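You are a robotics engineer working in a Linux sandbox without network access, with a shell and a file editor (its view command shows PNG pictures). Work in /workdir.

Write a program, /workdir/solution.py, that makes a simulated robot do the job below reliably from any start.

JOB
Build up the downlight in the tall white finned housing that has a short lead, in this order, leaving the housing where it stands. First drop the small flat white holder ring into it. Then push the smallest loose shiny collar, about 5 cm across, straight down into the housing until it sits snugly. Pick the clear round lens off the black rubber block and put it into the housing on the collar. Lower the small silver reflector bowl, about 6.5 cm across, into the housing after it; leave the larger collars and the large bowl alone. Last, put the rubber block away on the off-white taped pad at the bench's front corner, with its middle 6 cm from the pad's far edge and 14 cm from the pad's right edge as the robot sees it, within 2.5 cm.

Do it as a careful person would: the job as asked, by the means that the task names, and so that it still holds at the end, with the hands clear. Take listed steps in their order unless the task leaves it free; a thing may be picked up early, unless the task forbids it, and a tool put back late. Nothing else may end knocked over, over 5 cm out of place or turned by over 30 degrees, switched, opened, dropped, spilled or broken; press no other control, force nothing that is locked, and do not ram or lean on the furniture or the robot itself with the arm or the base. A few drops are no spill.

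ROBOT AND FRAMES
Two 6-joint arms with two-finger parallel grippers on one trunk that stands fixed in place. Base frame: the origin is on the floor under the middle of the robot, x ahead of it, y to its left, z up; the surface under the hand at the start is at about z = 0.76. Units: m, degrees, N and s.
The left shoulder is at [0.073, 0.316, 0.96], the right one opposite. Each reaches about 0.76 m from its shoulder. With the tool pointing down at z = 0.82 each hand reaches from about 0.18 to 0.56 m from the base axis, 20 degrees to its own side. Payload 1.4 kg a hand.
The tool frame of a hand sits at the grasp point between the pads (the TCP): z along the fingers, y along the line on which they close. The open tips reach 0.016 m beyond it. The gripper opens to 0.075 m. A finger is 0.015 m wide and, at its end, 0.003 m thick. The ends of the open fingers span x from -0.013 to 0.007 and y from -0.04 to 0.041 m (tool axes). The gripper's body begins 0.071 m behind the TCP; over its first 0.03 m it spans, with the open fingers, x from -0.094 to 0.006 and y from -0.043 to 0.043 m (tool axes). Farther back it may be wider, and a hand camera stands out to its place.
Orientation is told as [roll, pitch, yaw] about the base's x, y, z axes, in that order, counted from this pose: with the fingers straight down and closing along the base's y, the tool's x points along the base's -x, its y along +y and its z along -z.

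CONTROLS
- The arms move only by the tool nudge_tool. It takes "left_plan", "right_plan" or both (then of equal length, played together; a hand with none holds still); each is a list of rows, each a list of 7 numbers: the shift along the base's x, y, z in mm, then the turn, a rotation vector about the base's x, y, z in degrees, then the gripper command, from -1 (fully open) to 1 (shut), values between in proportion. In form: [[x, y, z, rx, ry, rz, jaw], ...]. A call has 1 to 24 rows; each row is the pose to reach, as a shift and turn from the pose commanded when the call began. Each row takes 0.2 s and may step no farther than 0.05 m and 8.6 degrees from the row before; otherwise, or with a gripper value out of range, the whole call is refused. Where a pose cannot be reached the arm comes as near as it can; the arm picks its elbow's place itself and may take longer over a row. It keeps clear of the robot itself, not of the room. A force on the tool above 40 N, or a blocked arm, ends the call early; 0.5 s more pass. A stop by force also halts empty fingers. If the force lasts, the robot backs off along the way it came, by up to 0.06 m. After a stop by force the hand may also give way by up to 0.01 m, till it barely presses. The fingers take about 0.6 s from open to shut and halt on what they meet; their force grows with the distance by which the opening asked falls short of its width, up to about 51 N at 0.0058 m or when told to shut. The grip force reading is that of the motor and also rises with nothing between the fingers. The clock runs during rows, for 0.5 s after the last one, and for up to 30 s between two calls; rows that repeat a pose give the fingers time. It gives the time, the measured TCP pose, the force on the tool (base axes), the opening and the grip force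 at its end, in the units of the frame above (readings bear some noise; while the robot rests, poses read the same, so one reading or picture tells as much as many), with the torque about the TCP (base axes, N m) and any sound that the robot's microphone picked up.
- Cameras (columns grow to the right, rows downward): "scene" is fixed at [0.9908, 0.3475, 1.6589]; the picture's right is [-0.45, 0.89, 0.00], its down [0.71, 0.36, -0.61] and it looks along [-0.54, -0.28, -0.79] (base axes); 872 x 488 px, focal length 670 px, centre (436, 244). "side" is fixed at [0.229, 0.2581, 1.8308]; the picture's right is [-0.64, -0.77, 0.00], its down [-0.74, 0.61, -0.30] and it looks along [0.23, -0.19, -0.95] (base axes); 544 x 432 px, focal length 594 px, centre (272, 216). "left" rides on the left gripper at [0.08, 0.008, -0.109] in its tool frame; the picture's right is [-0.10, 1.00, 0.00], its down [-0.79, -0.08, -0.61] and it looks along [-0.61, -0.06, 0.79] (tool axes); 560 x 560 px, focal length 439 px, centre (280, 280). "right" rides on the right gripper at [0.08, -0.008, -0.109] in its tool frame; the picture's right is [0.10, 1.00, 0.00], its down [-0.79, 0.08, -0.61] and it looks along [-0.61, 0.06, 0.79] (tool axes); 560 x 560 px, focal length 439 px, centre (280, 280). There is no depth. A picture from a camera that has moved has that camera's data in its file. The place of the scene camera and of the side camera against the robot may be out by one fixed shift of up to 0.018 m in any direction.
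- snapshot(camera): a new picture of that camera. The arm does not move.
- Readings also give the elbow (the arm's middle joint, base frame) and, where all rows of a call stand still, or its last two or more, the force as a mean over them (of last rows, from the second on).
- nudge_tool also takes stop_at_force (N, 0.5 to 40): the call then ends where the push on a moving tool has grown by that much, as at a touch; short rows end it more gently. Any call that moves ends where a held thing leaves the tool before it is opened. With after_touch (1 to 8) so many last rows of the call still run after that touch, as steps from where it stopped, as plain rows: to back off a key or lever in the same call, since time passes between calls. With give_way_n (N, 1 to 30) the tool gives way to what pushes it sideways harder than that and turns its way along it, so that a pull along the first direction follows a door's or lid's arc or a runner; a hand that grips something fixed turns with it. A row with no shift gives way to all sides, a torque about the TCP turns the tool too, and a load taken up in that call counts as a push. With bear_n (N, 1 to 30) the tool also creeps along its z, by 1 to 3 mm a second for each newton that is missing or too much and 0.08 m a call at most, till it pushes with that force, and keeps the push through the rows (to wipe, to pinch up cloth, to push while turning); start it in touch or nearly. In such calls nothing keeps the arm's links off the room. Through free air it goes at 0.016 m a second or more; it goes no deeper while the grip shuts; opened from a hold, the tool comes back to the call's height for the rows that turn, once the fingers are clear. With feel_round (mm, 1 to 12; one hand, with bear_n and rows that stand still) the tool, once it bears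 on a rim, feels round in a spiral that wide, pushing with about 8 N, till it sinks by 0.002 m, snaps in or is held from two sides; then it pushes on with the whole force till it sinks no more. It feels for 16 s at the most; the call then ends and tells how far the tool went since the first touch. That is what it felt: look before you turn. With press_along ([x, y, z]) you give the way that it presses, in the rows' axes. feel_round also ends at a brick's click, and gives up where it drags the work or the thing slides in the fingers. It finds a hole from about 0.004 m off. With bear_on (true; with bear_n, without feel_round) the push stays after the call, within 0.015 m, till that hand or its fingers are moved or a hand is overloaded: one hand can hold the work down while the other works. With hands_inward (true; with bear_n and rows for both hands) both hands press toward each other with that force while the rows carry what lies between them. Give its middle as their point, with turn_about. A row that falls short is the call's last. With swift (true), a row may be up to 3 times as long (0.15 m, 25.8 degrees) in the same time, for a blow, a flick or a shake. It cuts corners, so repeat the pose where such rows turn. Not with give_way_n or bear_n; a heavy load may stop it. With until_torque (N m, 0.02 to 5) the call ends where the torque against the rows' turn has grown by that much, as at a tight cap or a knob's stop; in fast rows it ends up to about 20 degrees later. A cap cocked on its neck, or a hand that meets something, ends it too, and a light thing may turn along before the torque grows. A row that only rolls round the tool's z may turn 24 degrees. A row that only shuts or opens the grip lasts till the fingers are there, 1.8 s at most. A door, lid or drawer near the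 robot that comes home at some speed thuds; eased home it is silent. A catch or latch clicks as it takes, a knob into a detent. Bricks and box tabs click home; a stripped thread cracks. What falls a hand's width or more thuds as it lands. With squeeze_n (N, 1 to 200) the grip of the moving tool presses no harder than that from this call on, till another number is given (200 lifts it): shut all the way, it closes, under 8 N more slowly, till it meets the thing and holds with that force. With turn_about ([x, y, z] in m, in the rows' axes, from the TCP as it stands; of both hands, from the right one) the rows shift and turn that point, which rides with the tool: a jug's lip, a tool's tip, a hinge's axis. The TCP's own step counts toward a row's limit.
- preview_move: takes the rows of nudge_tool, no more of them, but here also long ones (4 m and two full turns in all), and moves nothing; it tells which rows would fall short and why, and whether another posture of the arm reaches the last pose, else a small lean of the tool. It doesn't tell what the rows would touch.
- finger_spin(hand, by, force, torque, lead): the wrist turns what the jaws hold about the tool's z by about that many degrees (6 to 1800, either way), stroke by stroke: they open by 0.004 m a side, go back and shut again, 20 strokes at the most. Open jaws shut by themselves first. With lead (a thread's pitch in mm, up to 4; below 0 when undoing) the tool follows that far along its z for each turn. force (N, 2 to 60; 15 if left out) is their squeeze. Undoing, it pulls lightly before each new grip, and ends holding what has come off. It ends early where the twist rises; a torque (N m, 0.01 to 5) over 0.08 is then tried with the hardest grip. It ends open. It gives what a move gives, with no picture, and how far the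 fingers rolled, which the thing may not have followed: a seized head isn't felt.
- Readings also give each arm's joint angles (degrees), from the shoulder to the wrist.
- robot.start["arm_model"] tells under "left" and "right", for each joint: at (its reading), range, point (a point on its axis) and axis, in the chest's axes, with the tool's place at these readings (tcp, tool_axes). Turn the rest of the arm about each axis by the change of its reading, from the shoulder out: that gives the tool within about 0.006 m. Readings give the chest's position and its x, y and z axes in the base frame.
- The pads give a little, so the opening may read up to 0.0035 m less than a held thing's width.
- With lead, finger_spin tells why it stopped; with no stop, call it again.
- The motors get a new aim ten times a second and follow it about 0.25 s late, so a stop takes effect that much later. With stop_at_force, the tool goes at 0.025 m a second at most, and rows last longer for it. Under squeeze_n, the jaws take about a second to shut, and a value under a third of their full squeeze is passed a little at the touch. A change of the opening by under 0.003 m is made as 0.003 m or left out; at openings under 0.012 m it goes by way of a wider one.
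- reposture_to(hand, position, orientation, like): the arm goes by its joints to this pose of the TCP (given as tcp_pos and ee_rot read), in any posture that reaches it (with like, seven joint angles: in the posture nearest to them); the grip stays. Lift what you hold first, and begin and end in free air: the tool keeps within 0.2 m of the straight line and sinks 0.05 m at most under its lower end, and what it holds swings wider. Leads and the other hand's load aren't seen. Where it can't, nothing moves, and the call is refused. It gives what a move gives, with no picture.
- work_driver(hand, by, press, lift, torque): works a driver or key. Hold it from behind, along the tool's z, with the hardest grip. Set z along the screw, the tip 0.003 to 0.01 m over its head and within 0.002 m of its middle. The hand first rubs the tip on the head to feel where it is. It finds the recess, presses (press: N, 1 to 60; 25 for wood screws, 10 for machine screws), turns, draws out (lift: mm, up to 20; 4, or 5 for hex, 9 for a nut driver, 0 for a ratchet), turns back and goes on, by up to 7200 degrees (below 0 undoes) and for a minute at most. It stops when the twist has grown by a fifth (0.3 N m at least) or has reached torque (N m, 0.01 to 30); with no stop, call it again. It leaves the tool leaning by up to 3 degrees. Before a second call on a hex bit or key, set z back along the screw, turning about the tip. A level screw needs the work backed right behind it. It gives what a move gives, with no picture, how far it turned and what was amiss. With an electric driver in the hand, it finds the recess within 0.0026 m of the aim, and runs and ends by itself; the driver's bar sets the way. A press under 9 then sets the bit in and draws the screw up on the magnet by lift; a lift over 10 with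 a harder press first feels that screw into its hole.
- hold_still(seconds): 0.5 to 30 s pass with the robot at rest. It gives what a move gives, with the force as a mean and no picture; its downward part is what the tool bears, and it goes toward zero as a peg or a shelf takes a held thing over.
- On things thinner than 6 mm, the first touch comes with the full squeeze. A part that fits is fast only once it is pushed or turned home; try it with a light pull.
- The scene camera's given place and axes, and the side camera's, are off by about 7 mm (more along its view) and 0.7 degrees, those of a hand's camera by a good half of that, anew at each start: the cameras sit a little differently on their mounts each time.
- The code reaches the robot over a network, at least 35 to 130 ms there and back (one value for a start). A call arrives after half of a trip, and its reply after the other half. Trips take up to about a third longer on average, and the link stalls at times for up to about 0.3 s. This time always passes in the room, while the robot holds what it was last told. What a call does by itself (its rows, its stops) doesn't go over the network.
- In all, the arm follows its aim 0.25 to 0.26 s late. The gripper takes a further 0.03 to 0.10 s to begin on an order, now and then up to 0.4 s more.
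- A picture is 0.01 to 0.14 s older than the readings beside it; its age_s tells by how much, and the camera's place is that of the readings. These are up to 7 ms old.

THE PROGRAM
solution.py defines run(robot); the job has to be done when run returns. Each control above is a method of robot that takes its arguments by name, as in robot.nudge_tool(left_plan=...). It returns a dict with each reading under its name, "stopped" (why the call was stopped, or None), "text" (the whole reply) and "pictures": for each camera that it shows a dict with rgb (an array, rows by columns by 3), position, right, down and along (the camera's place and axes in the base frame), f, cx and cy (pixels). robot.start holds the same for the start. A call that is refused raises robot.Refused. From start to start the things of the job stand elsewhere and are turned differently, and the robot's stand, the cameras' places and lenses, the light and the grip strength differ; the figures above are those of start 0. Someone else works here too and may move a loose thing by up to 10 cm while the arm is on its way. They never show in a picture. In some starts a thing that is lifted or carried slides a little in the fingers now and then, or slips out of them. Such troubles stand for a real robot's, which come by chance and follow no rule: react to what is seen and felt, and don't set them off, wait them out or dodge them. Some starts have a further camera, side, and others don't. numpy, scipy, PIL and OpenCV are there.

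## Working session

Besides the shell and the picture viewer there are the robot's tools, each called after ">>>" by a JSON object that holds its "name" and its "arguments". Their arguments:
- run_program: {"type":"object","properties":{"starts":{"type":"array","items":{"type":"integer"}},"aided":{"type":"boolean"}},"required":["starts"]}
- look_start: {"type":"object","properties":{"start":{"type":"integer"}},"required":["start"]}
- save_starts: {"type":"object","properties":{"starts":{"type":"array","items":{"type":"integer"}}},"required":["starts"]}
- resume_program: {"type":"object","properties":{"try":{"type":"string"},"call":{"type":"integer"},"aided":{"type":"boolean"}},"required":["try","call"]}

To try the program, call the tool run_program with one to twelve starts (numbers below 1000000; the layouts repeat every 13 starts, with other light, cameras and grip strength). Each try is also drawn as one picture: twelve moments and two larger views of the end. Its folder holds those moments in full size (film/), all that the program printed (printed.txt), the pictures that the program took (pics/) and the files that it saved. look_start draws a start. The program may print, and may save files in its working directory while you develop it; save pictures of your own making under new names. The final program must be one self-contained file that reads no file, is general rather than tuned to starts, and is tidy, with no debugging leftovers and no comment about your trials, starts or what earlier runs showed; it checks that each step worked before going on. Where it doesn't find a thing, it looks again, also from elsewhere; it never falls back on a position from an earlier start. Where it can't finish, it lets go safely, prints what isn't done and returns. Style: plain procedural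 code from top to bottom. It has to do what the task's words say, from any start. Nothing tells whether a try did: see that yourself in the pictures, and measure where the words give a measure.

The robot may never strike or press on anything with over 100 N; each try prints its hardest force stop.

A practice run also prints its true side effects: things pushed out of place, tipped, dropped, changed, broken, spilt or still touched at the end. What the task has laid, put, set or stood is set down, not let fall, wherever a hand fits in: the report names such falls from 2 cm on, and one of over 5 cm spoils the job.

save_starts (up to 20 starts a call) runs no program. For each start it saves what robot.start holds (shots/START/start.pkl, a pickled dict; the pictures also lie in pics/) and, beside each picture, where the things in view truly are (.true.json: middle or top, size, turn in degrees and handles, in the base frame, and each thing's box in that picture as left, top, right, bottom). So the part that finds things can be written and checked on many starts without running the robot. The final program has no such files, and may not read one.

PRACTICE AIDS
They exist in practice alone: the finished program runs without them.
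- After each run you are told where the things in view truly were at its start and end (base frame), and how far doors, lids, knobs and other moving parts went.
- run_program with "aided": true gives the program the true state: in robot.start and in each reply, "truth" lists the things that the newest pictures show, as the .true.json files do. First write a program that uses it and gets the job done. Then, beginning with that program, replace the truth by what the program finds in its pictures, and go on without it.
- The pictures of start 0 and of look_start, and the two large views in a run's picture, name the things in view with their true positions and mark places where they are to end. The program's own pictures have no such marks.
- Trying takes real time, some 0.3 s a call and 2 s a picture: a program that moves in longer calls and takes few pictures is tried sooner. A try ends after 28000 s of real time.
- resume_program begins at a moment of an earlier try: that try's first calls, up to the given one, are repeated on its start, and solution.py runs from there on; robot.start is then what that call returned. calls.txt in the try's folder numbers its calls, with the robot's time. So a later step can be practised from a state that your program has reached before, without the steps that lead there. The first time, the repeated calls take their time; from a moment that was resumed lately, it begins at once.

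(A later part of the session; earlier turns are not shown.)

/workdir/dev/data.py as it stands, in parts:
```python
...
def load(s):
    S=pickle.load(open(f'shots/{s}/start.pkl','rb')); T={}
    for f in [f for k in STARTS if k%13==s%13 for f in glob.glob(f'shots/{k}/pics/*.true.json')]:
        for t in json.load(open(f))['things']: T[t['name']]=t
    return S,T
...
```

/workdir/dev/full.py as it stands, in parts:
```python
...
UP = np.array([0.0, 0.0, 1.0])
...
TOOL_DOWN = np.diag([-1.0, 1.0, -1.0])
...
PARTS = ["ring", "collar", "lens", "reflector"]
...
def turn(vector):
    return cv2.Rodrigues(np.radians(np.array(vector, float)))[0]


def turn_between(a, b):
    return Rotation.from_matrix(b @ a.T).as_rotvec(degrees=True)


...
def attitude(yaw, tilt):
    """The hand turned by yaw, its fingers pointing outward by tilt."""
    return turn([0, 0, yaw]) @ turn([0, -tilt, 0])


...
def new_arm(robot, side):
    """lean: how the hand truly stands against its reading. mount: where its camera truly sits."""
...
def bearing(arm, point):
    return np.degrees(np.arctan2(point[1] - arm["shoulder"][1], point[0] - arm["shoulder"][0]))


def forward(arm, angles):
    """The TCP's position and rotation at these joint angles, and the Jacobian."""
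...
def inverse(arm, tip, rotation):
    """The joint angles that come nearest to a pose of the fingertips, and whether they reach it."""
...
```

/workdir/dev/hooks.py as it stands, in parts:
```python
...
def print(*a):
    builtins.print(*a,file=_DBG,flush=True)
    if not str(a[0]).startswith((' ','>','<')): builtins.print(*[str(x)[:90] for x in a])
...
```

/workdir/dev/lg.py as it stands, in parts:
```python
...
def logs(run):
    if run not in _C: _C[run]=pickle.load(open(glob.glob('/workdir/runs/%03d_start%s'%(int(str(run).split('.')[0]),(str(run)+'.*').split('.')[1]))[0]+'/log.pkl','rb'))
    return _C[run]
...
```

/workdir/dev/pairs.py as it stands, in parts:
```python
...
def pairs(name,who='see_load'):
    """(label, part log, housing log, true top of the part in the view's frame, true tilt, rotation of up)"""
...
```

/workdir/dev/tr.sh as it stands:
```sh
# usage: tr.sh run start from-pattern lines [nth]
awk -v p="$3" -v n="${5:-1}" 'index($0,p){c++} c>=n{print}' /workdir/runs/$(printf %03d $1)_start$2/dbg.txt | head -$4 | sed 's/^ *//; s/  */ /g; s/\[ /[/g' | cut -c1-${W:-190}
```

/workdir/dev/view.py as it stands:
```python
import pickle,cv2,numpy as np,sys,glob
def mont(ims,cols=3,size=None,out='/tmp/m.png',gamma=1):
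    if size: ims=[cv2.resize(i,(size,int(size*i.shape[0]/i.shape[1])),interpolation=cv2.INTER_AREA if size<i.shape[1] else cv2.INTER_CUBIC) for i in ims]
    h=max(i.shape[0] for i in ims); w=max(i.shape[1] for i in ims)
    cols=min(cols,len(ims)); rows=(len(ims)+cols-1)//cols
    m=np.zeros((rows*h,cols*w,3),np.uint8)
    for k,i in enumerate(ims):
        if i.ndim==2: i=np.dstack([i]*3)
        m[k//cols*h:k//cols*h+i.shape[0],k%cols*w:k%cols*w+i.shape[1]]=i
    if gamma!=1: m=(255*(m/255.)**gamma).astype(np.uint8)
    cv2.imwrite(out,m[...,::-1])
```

View /tmp/m.png

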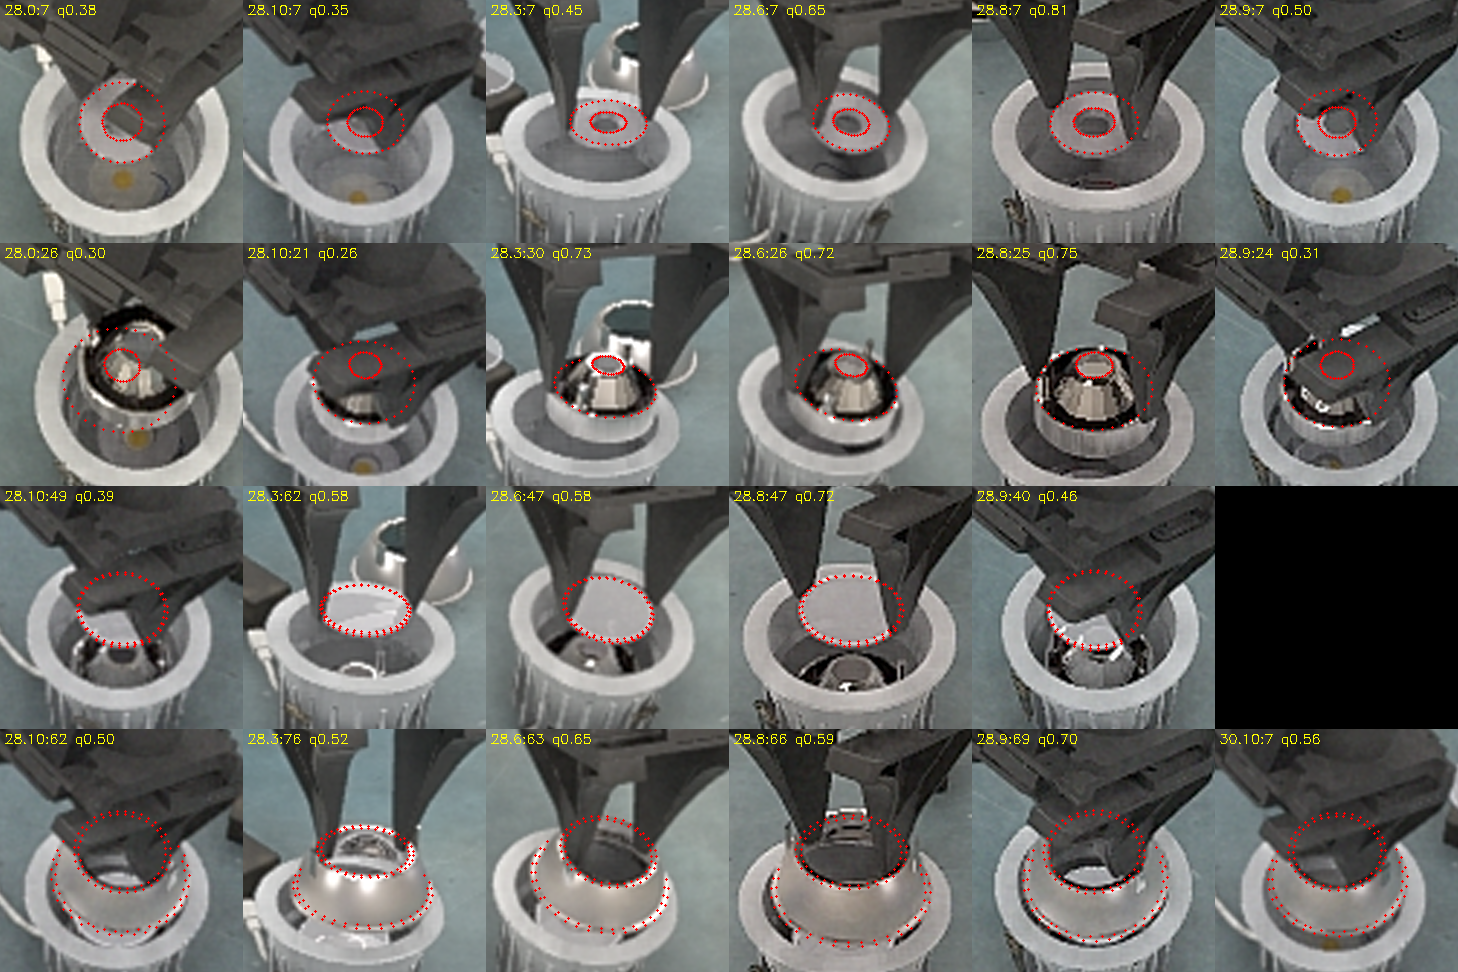

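```bash
cd /workdir; cat > dev/t9.py <<'E'
from pairs import *
for name in PARTS:
    G={}
    for lab,l,h,top,t,ht in pairs(name):
        r,i=lab.split(':'); L=logs(r); i=int(i)
        js=[j for j in range(1,i) if L[j]['tag'].startswith('see_load') and L[j-1]['name']==name and L[j-1]['tag'].startswith('confirm')]
        if not js or float(r)<25 or int(float(r))==29: continue
        j=js[-1]; v=l['view']
        g=v['tcp']+v['tool']@L[j]['view']['tool'].T@(L[j]['args'][0]-L[j]['view']['tcp'])
        s=top-v['position']; s/=np.linalg.norm(s); w=np.cross(UP,s); w/=np.linalg.norm(w); a=np.cross(s,w)
        e=top-g; G.setdefault((r,j),[]).append('(%.1f %.1f %.1f t%s)'%(e@s*1e3,e@a*1e3,e@w*1e3,t))
    print(name,'true minus take: along, across(up), lateral')
    for k,x in G.items(): print('  ',k,' '.join(x[:2]+x[2:][-1:]))
E
python3 dev/t9.py
```

```text
ring true minus take: along, across(up), lateral
   ('25.0', 4) (1.3 0.3 0.1 t2) (0.8 -0.0 0.2 t1)
   ('25.6', 4) (1.4 0.9 -0.2 t1) (1.2 1.1 -0.6 t1) (1.6 1.6 -0.3 t1)
   ('26.2', 9) (0.7 -0.3 1.1 t1) (0.7 -0.3 1.3 t1)
   ('26.3', 4) (0.6 0.1 1.2 t3) (0.7 0.4 1.6 t2)
   ('26.4', 4) (1.8 1.7 -1.9 t3) (1.4 1.6 -2.1 t2)
   ('26.5', 4) (1.1 1.5 0.1 t1) (1.7 1.2 0.1 t3) (1.5 1.3 0.7 t2)
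   ('26.7', 4) (0.8 0.5 -0.2 t2) (0.2 -0.2 -0.8 t3)
   ('28.0', 4) (1.2 -0.7 0.1 t1) (1.6 -0.1 0.3 t1) (1.1 0.2 0.2 t2)
   ('28.10', 4) (1.0 1.0 0.6 t1) (1.1 0.9 0.5 t1)
   ('28.3', 4) (0.9 -1.2 -1.4 t3) (1.0 -1.7 -1.0 t3) (1.2 -1.1 -1.3 t2)
   ('28.6', 4) (2.0 0.9 -2.0 t1) (1.7 1.2 -1.8 t2) (1.7 0.8 -1.9 t1)
   ('28.8', 4) (2.3 1.5 0.0 t1)
   ('28.9', 4) (2.0 -1.5 1.0 t1) (2.1 -1.8 0.4 t1) (1.9 -1.4 0.7 t1)
collar true minus take: along, across(up), lateral
   ('25.0', 19) (4.2 -0.1 -0.5 t2) (4.5 0.3 -0.2 t2)
   ('25.6', 19) (2.9 2.9 0.4 t1) (2.4 3.2 -0.0 t2) (2.6 3.4 1.1 t1)
   ('26.2', 32) (-0.1 0.3 0.1 t1) (0.5 0.4 0.3 t1)
   ('26.3', 16) (1.2 -0.2 -0.7 t1) (-1.0 -1.4 -0.5 t3)
   ('26.4', 19) (-1.2 -0.2 0.0 t1) (1.2 0.2 -1.0 t2) (0.7 0.2 -0.6 t2)
   ('26.5', 22) (0.9 0.2 0.1 t1) (1.1 0.2 0.0 t1)
   ('26.5', 36) (0.8 0.1 -1.2 t1) (0.2 0.0 -0.8 t1)
   ('26.7', 20) (-0.5 -0.8 0.4 t1) (-0.5 -0.8 0.0 t1)
   ('28.0', 23) (4.5 1.6 0.7 t1) (1.1 -0.9 1.6 t8) (5.1 1.1 0.7 t1)
   ('28.10', 18) (1.9 1.2 -1.4 t1) (1.4 -0.1 -1.1 t1) (2.3 0.5 -1.3 t0)
   ('28.3', 27) (2.6 -2.0 -1.2 t3) (2.1 -1.6 -1.0 t4) (2.1 -1.6 -0.6 t1)
   ('28.6', 23) (3.6 -0.4 -0.8 t2) (3.4 -0.4 -1.4 t2) (2.5 -0.3 -1.0 t2)
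   ('28.8', 22) (1.6 0.6 -0.4 t3) (2.6 0.5 -0.2 t2)
   ('28.9', 21) (0.7 -0.1 -0.7 t1)
lens true minus take: along, across(up), lateral
   ('25.6', 64) (-0.9 0.3 -1.0 t0)
   ('26.2', 49) (0.0 0.6 -1.7 t1)
   ('26.2', 57) (0.1 2.0 1.0 t1)
   ('26.2', 65) (-0.0 1.4 0.9 t0) (0.0 1.4 -0.2 t1) (0.0 1.2 0.2 t1)
   ('26.3', 32) (-0.9 0.2 0.6 t0) (-1.3 0.8 0.6 t1)
   ('26.4', 40) (-0.0 0.4 0.4 t0) (0.2 0.5 -0.0 t1)
   ('26.4', 56) (-0.2 0.5 0.7 t0) (0.0 0.9 1.5 t1) (0.2 0.6 0.7 t2)
   ('26.5', 60) (-0.4 0.4 1.2 t1) (-0.7 0.4 1.1 t2) (-0.4 0.9 0.7 t2)
   ('26.7', 37) (-0.9 -2.6 1.3 t1) (-0.4 0.2 0.9 t1)
   ('26.7', 47) (-0.2 1.8 -0.8 t2) (0.2 1.1 0.1 t1) (-0.1 1.0 0.3 t1)
   ('28.10', 46) (-1.6 0.6 0.3 t0) (-1.6 0.2 0.4 t1)
   ('28.3', 59) (-0.7 1.0 1.3 t2) (-0.3 0.8 1.7 t1)
   ('28.6', 44) (-1.0 0.8 -0.2 t1) (-1.0 0.0 -0.2 t2) (-0.7 0.0 -0.5 t2)
   ('28.8', 44) (-0.9 0.7 0.0 t1) (-0.4 1.2 -0.1 t0) (-0.4 0.8 -0.4 t0)
   ('28.9', 37) (-0.6 0.2 -0.6 t0) (-0.3 0.7 -0.4 t1) (0.2 0.8 -0.1 t0)
reflector true minus take: along, across(up), lateral
   ('25.6', 74) (-0.7 -0.2 1.2 t1) (-1.1 -0.3 1.0 t1) (-0.9 -1.2 1.1 t3)
   ('25.6', 102) (-2.4 0.4 -1.3 t1) (-2.8 -0.1 -1.1 t2) (-2.7 -0.8 -1.5 t1)
   ('25.6', 131) (-1.7 1.1 -2.4 t4) (-2.1 0.9 -2.5 t5) (-2.1 0.6 -2.3 t5)
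   ('25.6', 143) (-0.1 -1.0 2.0 t0) (-2.5 -0.9 1.3 t2) (-3.3 -3.0 1.5 t0)
   ('26.2', 80) (-0.4 0.1 -0.2 t2) (0.2 -0.3 -0.3 t4) (-0.2 -0.5 0.0 t4)
   ('26.3', 43) (-1.0 -0.9 0.4 t1) (-0.9 -0.8 -0.3 t1) (-1.1 -0.3 0.3 t1)
   ('26.4', 70) (-0.3 0.8 -0.4 t4) (-1.7 -0.1 -0.4 t4) (-1.7 -0.4 -0.4 t4)
   ('26.4', 97) (0.8 -0.3 -0.7 t2) (-1.0 -0.8 0.3 t2)
   ('26.5', 76) (0.1 1.3 0.2 t1)
   ('26.5', 83) (-3.1 -0.6 0.5 t3) (-2.1 -0.1 0.4 t3) (-3.2 -0.0 0.6 t2)
   ('26.7', 60) (-0.8 -1.4 -0.1 t2) (-0.3 0.8 1.3 t3) (0.6 0.5 1.6 t3)
   ('28.10', 59) (0.1 -1.0 -0.6 t4) (2.3 -0.4 -0.1 t0) (2.6 -3.0 0.3 t2)
   ('28.3', 73) (4.7 2.1 1.5 t1) (3.8 2.3 1.6 t0)
   ('28.6', 60) (-1.8 -0.6 -0.1 t0) (-1.7 -0.9 -0.6 t2) (-2.8 -1.0 -0.4 t2)
   ('28.8', 63) (-0.9 -1.4 -1.0 t0) (-0.5 -1.1 -1.2 t1)
   ('28.9', 66) (-1.4 -0.6 0.3 t1) (0.0 -0.0 0.1 t0) (-1.0 -0.9 -0.5 t1)
   ('30.10', 4) (0.7 0.2 -0.3 t1) (0.2 0.1 -0.9 t0) (-1.0 -0.8 -1.3 t2)
   ('30.3', 4) (0.1 1.0 0.4 t1) (-2.6 -0.9 -0.2 t2) (-1.4 -1.4 0.1 t2)
```

```bash
cd /workdir; W=150 sh dev/tr.sh 28 0 "put_in ['collar']" 200 | grep -v "confirm\|travel\|TRUE" | head -64
```

```text
> put_in ['collar'] t=51.8 call=68
> line_up [0.0025] t=51.8 call=68
. 69 move<rise tip [456.9 140.2 879.6] F [-1.3 -0.9 -2.2] gap 50.5/12 H [655 204 794] t0 col-H [-191 -65] bot 867 t0
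[24] see_load collar [650.3 201.2 868.8] d [-2.1 -0.1 0.9] tilt [-2.5 -4.6] q 0.68 err [0.3 0.2 6.8]
est-true [0.9 0.3 -1. ]
. 76 move<line_up tip [650.7 205.8 854. ] F [-11.1 2.2 -0.5] gap 50.5/12 H [655 204 794] t0 col-H [-7 5] bot 820 t8
[27] see_load collar [658.7 203.8 871.6] d [0.7 0.5 -3.1] tilt [1.2 1.1] q 0.69 err [11.7 -5.2 23.6]
est-true [6.2 -2.1 -0.8]
. 79 move<line_up tip [657.9 201. 871.1] F [13.5 -2.5 1.8] gap 50.5/12 H [655 204 794] t0 col-H [14 -2] bot 861 t1
[30] see_load collar [666.8 198.9 890.7] d [4.6 -1.5 1.7] tilt [-1.2 -0.7] q 0.63 err [-1.2 -4.1 2.7]
> locate ['housing'] t=59.1 call=80
[33] see_load collar [654. 202.6 874.1] d [0. 0. 0.] tilt [-2.7 -2.8] q 0.67 err [2. -0.4 7.1]
est-true [2.6 -0.6 0.3]
. 91 trim<line_up tip [645.5 208. 843.3] F [-7.9 0.9 -0.2] gap 50.5/12 H [655 204 794] t0 col-H [-3 3] bot 829 t2
[36] see_load collar [652.6 206.4 863. ] d [0. 0. 0.] tilt [-1.6 -2. ] q 0.67 err [0.6 -0.6 6. ]
. 93 trim<line_up tip [646. 204.9 841.3] F [-9.1 1.4 -0.8] gap 50.5/12 H [655 204 794] t0 col-H [-2 1] bot 827 t2
[38] see_load collar [652.2 204.1 861.5] d [0. 0. 0.] tilt [-2.2 -2.2] q 0.71 err [-0.8 -0.9 6.5]
. 95 trim<line_up tip [648.1 204.7 843.4] F [-0.2 -0.4 -1.8] gap 50.5/11 H [655 204 794] t0 col-H [0 0] bot 828 t1
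[40] see_load collar [654. 204.1 863.7] d [0. 0. 0.] tilt [-2.2 -2.7] q 0.61 err [-1. 0.1 7.7]
> sink_loose [] t=68.0 call=96
. 97 move<sink_loose tip [648.7 204.9 827.8] F [4.2 -1.1 1. ] gap 50.5/11 H [655 204 794] t0 col-H [1 0] bot 814 t1
. 99 trim<sink_loose tip [646.8 205.5 822.5] F [2.7 -1.1 1.8] gap 50.5/12 H [655 204 794] t0 col-H [-1 0] bot 808 t2
release collar top [652. 204.6 842.1] off [5.5 -0.9 19.7]
. 101 gap>55.2 tip [646.4 205.4 822.1] F [-5.3 0.3 0.6] gap 51.0/0 H [655 204 794] t0 col-H [-1 1] bot 808 t2
. 102 gap>0.0 tip [646.5 205.8 822.1] F [-6.3 0.6 0.4] gap 50.2/12 H [655 204 794] t0 col-H [-1 1] bot 808 t2
. 103 move<rise tip [643.3 207.1 841.4] F [-9.8 1.7 -2.8] gap 50.2/12 H [655 204 794] t0 col-H [-5 2] bot 826 t3
> look_inside ['collar'] t=78.5 call=103
. 104 move<rise tip [645.8 206.2 879.3] F [-9.9 1.4 -0.5] gap 50.2/12 H [655 204 794] t0 col-H [-2 1] bot 865 t2
< raised look_inside Refused('it found no way there; nothing moved')
< raised build_in Refused('it found no way there; nothing moved')
stopped: it found no way there; nothing moved
> let_go [] t=79.3 call=105
SOUND heard: thud
. 107 gap>75.0 tip [643.1 207.3 873.3] F [-8.5 1.3 -1.3] gap 75.1/0 H [655 204 794] t0 col-H [-8 3] bot 775 t5
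not done: collar, lens, reflector, block
calls 107 pics 44 real 108 s cpu 10
```

```bash
cd /workdir; W=150 sh dev/tr.sh 28 9 "sink_loose" 60 2 | grep -v "confirm\|travel\|TRUE" | head -24; grep "look_inside ring\|release ring" -A1 runs/028_start9/dbg.txt | sed 's/  */ /g' | cut -c1-170; echo; W=150 sh dev/tr.sh 28 10 "put_in ['lens']" 60 | grep -v "confirm\|travel" | head -26
```

```text
. 39 move<sink_loose tip [617.2 201.3 814.1] F [3.2 -1.6 -0.2] gap 25.7/0 H [620 203 794] t0 rin-H [8 -2] bot 776 t0
< raised sink_loose RuntimeError('stopped (left hand): the held thing left the tool; the commanded pose is now the measured one')
< raised put_in RuntimeError('stopped (left hand): the held thing left the tool; the commanded pose is now the measured one')
ring: stopped (left hand): the held thing left the tool; the commanded pose is now the measured one
> let_go [] t=28.1 call=39
. 41 move<rise tip [619.8 200.9 882.2] F [9.5 -1.8 -0.2] gap 0.0/41 H [620 203 794] t0 rin-H [8 -2] bot 776 t0
. 42 gap>75.0 tip [619.4 200.6 879.7] F [1.7 -0.2 0.1] gap 75.0/0 H [620 203 794] t0 rin-H [8 -2] bot 776 t0
> look_inside ['ring'] t=33.8 call=42
[16] look_inside housing [619.5 202.2 832.1] d [0.2 1.1 -0.5] tilt [-0.1 0.5] q 0.95 err [-0.5 -0.8 5.1]
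[17] look_inside ring [627.1 200.7 783.5] d [8.1 -1.4 0.3] tilt [0.9 0.5] q 0.95 err [-0.9 -0.3 4.5]
< tip [656.1 215. 926.7] gap 75.0 F [0.5 -1.1 1. ] [8.1 -1.4 0. ]
> build_in ['collar'] t=36.0 call=45
> locate ['collar'] t=36.0 call=45
> take ['collar', 23] t=41.1 call=51
. 52 gap>66.0 tip [378.4 102.6 936.1] F [4.2 -3.6 0.9] gap 66.0/0 H [620 203 794] t0 rin-H [8 -2] bot 776 t0
. 56 move<take tip [407. 86.1 804.7] F [-0.6 -0.1 0.6] gap 66.0/0 H [620 203 794] t0 rin-H [8 -2] bot 776 t0
. 58 move<take tip [407.1 86.4 774.7] F [-1.1 0.6 2. ] gap 66.0/0 H [620 203 794] t0 rin-H [8 -2] bot 776 t0
. 59 gap>0.0 tip [406.7 86.9 773.3] F [-2.1 1.1 1.3] gap 52.1/14 H [620 203 794] t0 rin-H [8 -2] bot 776 t0
. 60 move<take tip [404.5 88.5 791.3] F [-1.8 2. -1.8] gap 52.1/14 H [620 203 794] t0 col-H [-212 -111] bot 777 t1
[21] see_load collar [403.7 87.7 812.3] d [-1.5 0.1 0.8] tilt [0.8 0.5] q 0.88 err [-4.3 -4.3 7.3]
> put_in ['collar'] t=50.6 call=61
> line_up [0.0025] t=50.6 call=61
. 62 move<rise tip [405. 87.1 878. ] F [-1.8 2. -2. ] gap 52.1/14 H [620 203 794] t0 col-H [-211 -112] bot 864 t0
[22] see_load collar [617.8 200. 865.4] d [0. 0. 0.] tilt [0.2 -0.9] q 0.54 err [-2.2 -2. 9.4]
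 [17] look_inside ring [627.1 200.7 783.5] d [ 8.1 -1.4 0.3] tilt [0.9 0.5] q 0.95 err [-0.9 -0.3 4.5]
< tip [656.1 215. 926.7] gap 75.0 F [ 0.5 -1.1 1. ] [ 8.1 -1.4 0. ]

> put_in ['lens'] t=98.0 call=126
> line_up [0.0025] t=98.0 call=126
. 127 move<rise tip [388.5 87.9 878. ] F [1.1 0.4 -1.7] gap 43.6/14 H [516 50 794] t0 len-H [-126 39] bot 878 t1
[47] see_load lens [514.9 49.5 845. ] d [0. 0. 0.] tilt [-0.7 -0.3] q 0.57 err [0.9 -1.5 1. ]
est-true [1.3 -0.8 -1.2]
. 133 move<line_up tip [514.6 49.7 828.8] F [-10.8 4.6 -0.1] gap 43.6/14 H [516 50 794] t0 len-H [-1 0] bot 830 t1
[50] see_load lens [515. 49.2 834.7] d [0. 0. 0.] tilt [-0.5 -0.2] q 0.59 err [0. -0.8 1.7]
est-true [0.1 -0.2 0.4]
> sink_loose [] t=103.0 call=135
. 136 move<sink_loose tip [514.8 50.4 810.7] F [-1.7 1.9 2.5] gap 43.6/13 H [516 50 794] t0 len-H [0 0] bot 812 t1
release lens top [514.6 50. 816.3] off [0.1 -0.5 5.6]
TRUE [('lens', [0.516, 0.05, 0.813], 1, [0.812, 0.815]), ('housing', [0.516, 0.05, 0.794], 0, [0.76, 0.828])]
. 138 gap>47.5 tip [513.1 51.7 806.7] F [-4.1 1.3 0.1] gap 47.5/0 H [516 50 794] t0 len-H [-1 1] bot 804 t0
TRUE [('lens', [0.515, 0.051, 0.805], 0, [0.804, 0.807]), ('housing', [0.516, 0.05, 0.794], 0, [0.76, 0.828])]
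. 139 move<rise tip [512.6 52.4 841.9] F [3.2 -2. -2.2] gap 47.5/0 H [516 50 794] t0 len-H [-1 1] bot 804 t0
> look_inside ['lens'] t=106.3 call=139
. 140 move<rise tip [512.6 51.7 876.2] F [-4.2 2.2 -4.1] gap 47.5/0 H [516 50 794] t0 len-H [-1 1] bot 804 t0
[54] look_inside housing [513.4 48.8 828.5] d [-0.9 -1.3 -0.3] tilt [-0.3 0.8] q 0.90 err [-2.6 -1.2 1.5]
[55] look_inside lens [512.4 49.6 806.8] d [-0.7 0.9 -0.7] tilt [0.4 0.2] q 0.90 err [-2.6 -1.4 -0.2]
< tip [558.6 48. 914.3] gap 47.5 F [-5.9 1.9 -3.3] [-0.7 1. -0. ]
> build_in ['reflector'] t=109.3 call=143
> locate ['reflector'] t=109.3 call=143
> take ['reflector', 23] t=112.4 call=148
. 149 gap>52.0 tip [400.7 198. 933.8] F [4.4 -1.3 1.5] gap 51.5/0 H [516 50 794] t0 len-H [-1 1] bot 804 t0
. 153 gap>20.0 tip [421.6 188.1 822.2] F [-2.2 0.7 0.8] gap 20.0/0 H [516 50 794] t0 len-H [-1 1] bot 804 t0
. 154 move<take tip [428.6 189.2 797.2] F [-5.1 1.1 0.6] gap 20.0/0 H [516 50 794] t0 len-H [-1 1] bot 804 t0
```

```bash
cd /workdir; grep -n -B4 "no way" runs/028_start3/dbg.txt | grep -v "raised\|^--" | sed 's/  */ /g' | cut -c1-150 | head -14; grep -B3 -A22 "left the tool" runs/028_start8/dbg.txt | sed 's/  */ /g' | cut -c1-150 | head -24; grep -n "sits badly" -B4 runs/028_start3/dbg.txt | sed 's/  */ /g' | cut -c1-150 | head -6; tail -4 runs/028_start0/calls.txt
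```

```text
342- . 289 move<travel tip [373. -16.7 920. ] F [ 4. -5.6 1.4] gap 19.5/0 H [466 101 794] t0 ref-H [-4 -3] bot 772 t19
343- . 290 move<travel tip [296.7 88.7 923.1] F [ 3.1 -3.7 1.4] gap 19.5/0 H [466 101 794] t0 ref-H [-4 -3] bot 772 t19
344- . 291 move<travel tip [223.5 191.4 928.9] F [ 3.7 -3.9 2.3] gap 19.5/0 H [466 101 794] t0 ref-H [-4 -3] bot 772 t19
345- . 292 move<travel tip [223.5 191.4 928.9] F [ 3.7 -3.9 2.3] gap 19.5/0 H [466 101 794] t0 ref-H [-4 -3] bot 772 t19
347:reflector: it found no way there; nothing moved
392- . 350 move<travel tip [371. -16.6 916.6] F [ 5.9 -7.3 1.7] gap 74.7/0 H [466 101 794] t0 ref-H [-4 -3] bot 772 t19
393- . 351 move<travel tip [296.4 89.9 921.8] F [ 3.8 -3. 1.7] gap 74.7/0 H [466 101 794] t0 ref-H [-4 -3] bot 772 t19
394- . 352 move<travel tip [222.5 193.3 928.6] F [ 2.7 -2.5 2.8] gap 74.7/0 H [466 101 794] t0 ref-H [-4 -3] bot 772 t19
395- . 353 move<travel tip [222.5 193.3 928.6] F [ 2.7 -2.5 2.8] gap 74.7/0 H [466 101 794] t0 ref-H [-4 -3] bot 772 t19
397:reflector: it found no way there; nothing moved
442- . 411 move<travel tip [372.3 -17.3 917.9] F [ 4.3 -3.7 1.4] gap 74.7/0 H [466 101 794] t0 ref-H [-4 -3] bot 772 t19
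443- . 412 move<travel tip [296.4 88.9 920.7] F [ 3.3 -2.5 2.2] gap 74.7/0 H [466 101 794] t0 ref-H [-4 -3] bot 772 t19
444- . 413 move<travel tip [222.7 192.5 928.2] F [ 3.6 -1.1 1.4] gap 74.7/0 H [466 101 794] t0 ref-H [-4 -3] bot 772 t19
445- . 414 move<travel tip [222.7 192.5 928.2] F [ 3.6 -1.1 1.4] gap 74.7/0 H [466 101 794] t0 ref-H [-4 -3] bot 772 t19
> put_in ['collar'] t=53.1 call=67
> line_up [0.0025] t=53.1 call=67
 . 68 move<rise tip [405.5 -14.6 879.8] F [-2.5 2.4 -2.4] gap 48.3/0 H [572 58 794] t0 col-H [-162 -73] bot 759 t13
 STOPPED reposture_to stopped (left hand): the held thing left the tool; the commanded pose is now the measured one 
 . 69 move<travel tip [405.6 -13.9 879.3] F [-2.8 4. -1.4] gap 37.8/0 H [572 58 794] t0 col-H [-159 -72] bot 760 t0
< raised line_up RuntimeError('stopped (left hand): the held thing left the tool; the commanded pose is now the measured one')
< raised put_in RuntimeError('stopped (left hand): the held thing left the tool; the commanded pose is now the measured one')
collar: stopped (left hand): the held thing left the tool; the commanded pose is now the measured one
> let_go [] t=54.8 call=69
 . 71 gap>75.0 tip [405.8 -13.7 879.4] F [ 0. 0.5 -0.6] gap 74.9/0 H [572 58 794] t0 col-H [-159 -72] bot 760 t0
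> locate ['collar'] t=58.8 call=71
 . 74 move<travel tip [382.3 10.3 936. ] F [-8.4 7.9 -4.3] gap 74.9/0 H [572 58 794] t0 col-H [-159 -72] bot 760 t0
 [19] confirm collar [411.7 -15.3 790.8] d [-0.8 1.7 2.8] tilt [0.5 0.3] q 0.84 err [-1.3 -1.3 2.8]
> take ['collar', 25] t=61.6 call=75
 . 76 gap>66.0 tip [382.6 10.6 935.2] F [-0.3 0. 0.3] gap 66.8/0 H [572 58 794] t0 col-H [-159 -72] bot 760 t0
 . 77 move<travel tip [412.6 -17.6 875.7] F [ 5.8 -6.8 0.3] gap 66.8/0 H [572 58 794] t0 col-H [-159 -72] bot 760 t0
 . 78 move<travel tip [412.4 -17.2 829. ] F [ 0.4 -1. 1.4] gap 66.8/0 H [572 58 794] t0 col-H [-159 -72] bot 760 t0
 [20] confirm collar [409.4 -18.6 794.4] d [-3.1 -1.8 3.3] tilt [-0.3 -0.1] q 0.89 err [-3.6 -4.6 6.4]
 . 80 move<take tip [409.6 -18.4 805.1] F [ 3.1 -1.7 1.3] gap 66.8/0 H [572 58 794] t0 col-H [-159 -72] bot 760 t0
 [21] confirm collar [407.4 -20.3 795. ] d [-1.8 -2. 0.5] tilt [0.1 0.1] q 0.91 err [-5.6 -6.3 7. ]
 . 82 move<take tip [407.9 -17.8 775.1] F [1.2 0.1 1.7] gap 66.8/0 H [572 58 794] t0 col-H [-159 -72] bot 760 t0
 . 83 trim<settle tip [405.4 -19.7 774.1] F [-2.3 2.1 0.8] gap 66.8/0 H [572 58 794] t0 col-H [-159 -72] bot 760 t0
 . 84 trim<settle tip [407.8 -21. 774.6] F [-1. 1.2 0.9] gap 66.8/0 H [572 58 794] t0 col-H [-159 -72] bot 760 t0
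 . 85 gap>0.0 tip [409.9 -22.2 774.9] F [-1.2 1. 1.3] gap 50.8/10 H [572 58 794] t0 col-H [-158 -73] bot 760 t0
177- . 144 move<travel tip [404.6 112.6 877.3] F [-6.2 2.8 -1.5] gap 43.5/14 H [467 103 794] t0 len-H [-59 17] bot 873 t2
178- . 145 move<travel tip [467.6 101.1 876.5] F [-7.5 2. -0.9] gap 43.5/13 H [467 103 794] t0 len-H [4 3] bot 873 t1
179- . 146 move<travel tip [465.9 102.4 839.2] F [-0.2 -0.8 2. ] gap 43.5/13 H [467 103 794] t0 len-H [2 4] bot 836 t0
180- [54] see_load lens [473.4 98.9 841.2] d [ 4.4 -1.9 -3.2] tilt [-1.4 -4. ] q 0.40 err [ 4.4 -8.1 2.2]
181:< raised line_up RuntimeError('the lens sits badly in the fingers')
182:< raised put_in RuntimeError('the lens sits badly in the fingers')
103 78.5 s reposture_to
104 79.3 s reposture_to
105 81.5 s hold_still
106 83.1 s nudge_tool
```

```bash
cd /workdir; cat > dev/t10.py <<'E'
from lg import *
class R: start=pickle.load(open('/workdir/shots/0/start.pkl','rb'))
arm=new_arm(R,'left'); L=logs('28.0')
h=[l for l in L if l['name']=='housing'][-1]; point=h['found']['top']
start=np.array([.6458,.2062,.8793]); facing=h['view']['tool']@TOOL_DOWN
print(turn_between(attitude(bearing(arm,point),0),facing))
for tilt in range(12,50,3):
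    rot=attitude(bearing(arm,point),tilt)@turn([0,0,108]); tip=point-rot@[0.001, 0.067, -0.073]
    if inverse(arm,tip,rot)[1]: break
print(tilt,tip,inverse(arm,tip,rot)); sw=turn_between(facing,rot)
for s in (0,.5,1):
    a,ok=inverse(arm,start+s*(tip-start),turn(s*sw)@facing); print(s,a,ok,forward(arm,a)[0])
E
python3 dev/t10.py; grep -A6 "look_inside \[.ring" runs/028_start0/dbg.txt | sed 's/  */ /g' | cut -c1-150
```

```text
[ -4.87 -31.47  -0.15]
27 [0.68 0.22 0.93] (array([  1.98,  63.58,  24.  ,  65.57,  86.75, 101.61]), np.True_)
0 [ 9.17 60.53 35.74 51.87 90.16 -0.18] True [0.64 0.21 0.9 ]
0.5 [ 4.37 64.77 24.   60.05 89.01 50.01] False [0.66 0.22 0.92]
1 [  1.98  63.58  24.    65.57  86.75 101.61] True [0.67 0.23 0.94]
> look_inside ['ring'] t=35.0 call=48
 . 49 move<rise tip [655.3 202.8 880.8] F [-9.4 1.5 -0.9] gap 0.0/10 H [655 204 794] t0 rin-H [-1 0] bot 776 t0
 . 50 move<travel tip [666.3 212.7 899.7] F [ 4.6 -0.3 0.4] gap 0.0/10 H [655 204 794] t0 rin-H [-1 0] bot 776 t0
 . 51 move<travel tip [680.3 219.1 930.8] F [12.2 -0.5 3. ] gap 0.0/10 H [655 204 794] t0 rin-H [-1 0] bot 776 t0
 [18] look_inside housing [650.2 201.7 831.9] d [-2.4 -2.3 -0.8] tilt [-0.2 1.6] q 0.94 err [-4.8 -2.3 4.9]
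 [19] look_inside ring [648.3 201.8 783.4] d [-0.5 0.2 0.5] tilt [0.5 1. ] q 0.98 err [-5.7 -2.2 4.4]
< tip [680.3 219.1 930.8] gap 0.0 F [12.2 -0.5 3. ] [-0.5 0.2 0. ]
```

```bash
cd /workdir; ls; ls dev; cat dev/mk.sh; cat dev/p1.py
```

```text
__pycache__
dev
mont.py
pics
runs
shots
solution.py
start0
tab.py
an4.py
an4b.py
an4c.py
an5.py
an6.py
ba.py
base.py
cal.py
core.py
core_old.py
data.py
dbg.py
e1.py
e10.py
e11.py
e12.py
e13.py
e2.py
e3.py
e4.py
e5.py
e6.py
e7.py
e8.py
e9.py
ed.py
fing.py
full.py
hooks.py
kin.py
lg.py
meas.py
mk.sh
p1.py
p1_v3.py
p2.py
p2_v2.py
p2_v3.py
p3.py
p3_v1.py
p3_v2.py
p3_v3.py
p4.py
p4_v1.py
p4_v2.py
p4_v3.py
pairs.py
rect.py
rz.py
show.py
t1.py
t10.py
t2.py
t3.py
t4.py
t5.py
t6.py
t7.py
t8.py
t9.py
tips.py
tr.sh
tri.py
view.py
vis.py
x1.py
x2.py
x3.py
x4.py
x5.py
x6.py
x7.py
cd /workdir; cat dev/p1.py dev/p2.py dev/p3.py dev/p4.py > dev/full.py; cat dev/full.py dev/hooks.py "$@" > solution.py; python3 -m py_compile solution.py
"""Builds up the downlight (ring, collar, lens, reflector) and puts the rubber block away on the pad.

The fixed cameras propose where things are; the hand's camera confirms and measures them by fitting their outlines.
A thing's place is the middle of its top. The hand's place is the point between the ends of its fingers.
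"""
import cv2
import numpy as np
from scipy.ndimage import map_coordinates, maximum_filter
from scipy.spatial.transform import Rotation

BENCH = 0.76
TRAVEL = BENCH + 0.115
UP = np.array([0.0, 0.0, 1.0])
FLAT = np.array([1.0, 1.0, 0.0])

# The arm. A rotation is counted from "fingers down, closing along y", like the robot's own readings.
TOOL_DOWN = np.diag([-1.0, 1.0, -1.0])
JOINTS = [0, 1, 3, 4, 5, 6]
TIP = np.array([-0.005, 0.0, -0.016])
FULL_GAP = 0.075
# For each joint: degrees by which it trails its aim, degrees lost when a short move reverses, and N m per degree.
LAG = np.array([0.24, 0.9, 0.33, 0.38, 0.42, 0.28])
PLAY = np.array([0.0, 0.0, 0.0, 0.2, 0.65, 0.0])
STIFFNESS = np.array([1.4, 1.4, 1.4, 0.175, 0.175, 0.175])
REACH = 0.665
# Sections through a finger, in tool axes: z, x of its sloping edge, thickness.
FINGER = np.array([(0.016, 0.001, 0.0025), (-0.006, -0.021, 0.007), (-0.024, -0.039, 0.015), (-0.052, -0.075, 0.029)])

# The things. circles: radius, height from the top, and whether the picture gets lighter outward (1), darker (-1) or either (0).
# solid: heights and radii of a body that hides parts of the circles.
# looks: weighted cues for the coarse search, each on a band of some radius, height and width.
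# grip: depth of the fingertips under the top, opening to go in with, opening to ask for, opening when it holds.
# loosen: the opening that lets it go inside the housing.
# seat: how far under the housing's rim the top of the part comes to lie.
THINGS = {
    "housing": dict(
        height=0.067, radius=0.047, circles=[(0.0461, 0.0, -1), (0.0359, 0.0, 1)],
        looks=[("edge", 0.0461, 0.0, 0.0012, -0.6), ("edge", 0.0359, 0.0, 0.0012, 0.6)]),
    "ring": dict(
        height=0.003, radius=0.019, circles=[(0.019, 0.0, -1), (0.0088, 0.0, 1)],
        looks=[("edge", 0.019, 0.0, 0.0009, -0.65), ("edge", 0.0088, 0.0, 0.0009, 0.4), ("busy", 0.03, 0.0, 0.003, -0.4)],
        grip=(0.0045, 0.052, 0.0, 0.0365), loosen=0.041, seat=0.049),
    "collar": dict(
        height=0.028, radius=0.0265, circles=[(0.0249, -0.0134, 1), (0.0077, 0.0, 0)],
        solid=[(-0.0134, 0.019), (0.0, 0.0105)],
        looks=[("edge", 0.0245, -0.0134, 0.0009, 0.3), ("edge", 0.0077, 0.0, 0.0009, 0.3),
               ("edge", 0.0275, -0.0134, 0.0009, -0.18), ("busy", 0.016, -0.0134, 0.005, 0.68),
               ("busy", 0.038, -0.0134, 0.003, -0.36)],
        grip=(0.019, 0.066, 0.0, 0.051), loosen=0.0552, seat=0.024),
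    "lens": dict(
        height=0.003, radius=0.0225, circles=[(0.0212, 0.0, 1), (0.0224, -0.0004, -1), (0.0224, -0.0019, -1)],
        solid=[(-0.0004, 0.0222)],
        looks=[("edge", 0.0228, 0.0, 0.0009, -1.15), ("busy", 0.008, 0.0, 0.005, -0.25), ("busy", 0.034, 0.0, 0.003, -0.14)],
        grip=(0.004, 0.058, 0.0, 0.0435), loosen=0.0475, seat=0.021),
    "reflector": dict(
        height=0.025, radius=0.035, circles=[(0.0322, -0.0219, 1), (0.0343, -0.0223, -1), (0.0213, 0.0, 0), (0.0235, 0.0, 0)],
        solid=[(-0.02, 0.0305), (-0.01, 0.0285), (0.0, 0.0225)],
        looks=[("edge", 0.0345, -0.0221, 0.0009, -0.26), ("edge", 0.0213, 0.0, 0.0009, 0.6),
               ("edge", 0.031, -0.0221, 0.0009, 0.48), ("busy", 0.046, -0.0221, 0.003, -0.14)],
        grip=(0.0075, 0.02, 0.04, 0.0332), loosen=0.02, seat=0.007),
    "block": dict(
        height=0.024, radius=0.034,
        looks=[("dark", 0.008, -0.012, 0.007, 1.3), ("dark", 0.056, -0.012, 0.005, -1.3),
               ("busy", 0.06, -0.012, 0.005, -0.7)],
        grip=(0.013, 0.06, 0.0, 0.029)),
}
PARTS = ["ring", "collar", "lens", "reflector"]
BLOCK = np.array([0.06, 0.03, 0.024])
MOUTH = 0.0358
PAD = np.array([0.26, 0.31])
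PAD_TOP = BENCH + 0.002
FROM_PAD_EDGES = np.array([-0.06, 0.14, 0.0])

TRIES = 6
PUSHES = (5, 11, 17)
WORK_AREA = np.array([0.17, -0.42]), np.array([0.8, 0.7])
# Where the hand looks next when a thing isn't found: bearing from its shoulder toward the other arm, and distance.
OUTLOOKS = [None, (-15, 0.5), (15, 0.55), (35, 0.55), (30, 0.38), (-5, 0.38), (-40, 0.45), (0, 0.66), (25, 0.66)]


# ---------------------------------------------------------------- geometry

def turn(vector):
    return cv2.Rodrigues(np.radians(np.array(vector, float)))[0]


def turn_between(a, b):
    return Rotation.from_matrix(b @ a.T).as_rotvec(degrees=True)


def turn_onto(a, b):
    """The shortest turn from one direction to another."""
    axis = np.cross(a, b)
    return axis / (np.linalg.norm(axis) + 1e-12) * np.degrees(np.arctan2(np.linalg.norm(axis), a @ b))


def attitude(yaw, tilt):
    """The hand turned by yaw, its fingers pointing outward by tilt."""
    return turn([0, 0, yaw]) @ turn([0, -tilt, 0])


def level_distance(a, b):
    return float(np.hypot(a[0] - b[0], a[1] - b[1]))


def ring_of(count):
    angles = np.arange(count) * 2 * np.pi / count
    return np.stack([np.cos(angles), np.sin(angles), 0 * angles], 1)


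def box(*sides):
    return np.stack(np.meshgrid(*sides), -1).reshape(-1, 3)


def finger_corners(sections, gap, side):
    return np.array([(x, side * (gap / 2 + y), z) for z, sloping, thick in sections
                     for x in (sloping, 0.007) for y in (0, thick)])


def hand_points(gap, rotation):
    """Points on the fingers, the gripper's body and the camera, measured from the fingertips."""
    depths = np.arange(0.016, -0.052, -0.001)
    sections = np.stack([np.interp(-depths, -FINGER[:, 0], column) for column in FINGER.T], 1)
    body = box(np.linspace(-0.094, 0.01, 6), np.linspace(-0.075, 0.075, 9), [-0.068])
    camera = box(np.linspace(0.055, 0.11, 4), np.linspace(-0.035, 0.035, 5), [-0.093, -0.125])
    points = np.vstack([finger_corners(sections, gap, -1), finger_corners(sections, gap, 1), body, camera])
    return (points @ TOOL_DOWN - TIP) @ rotation.T
```

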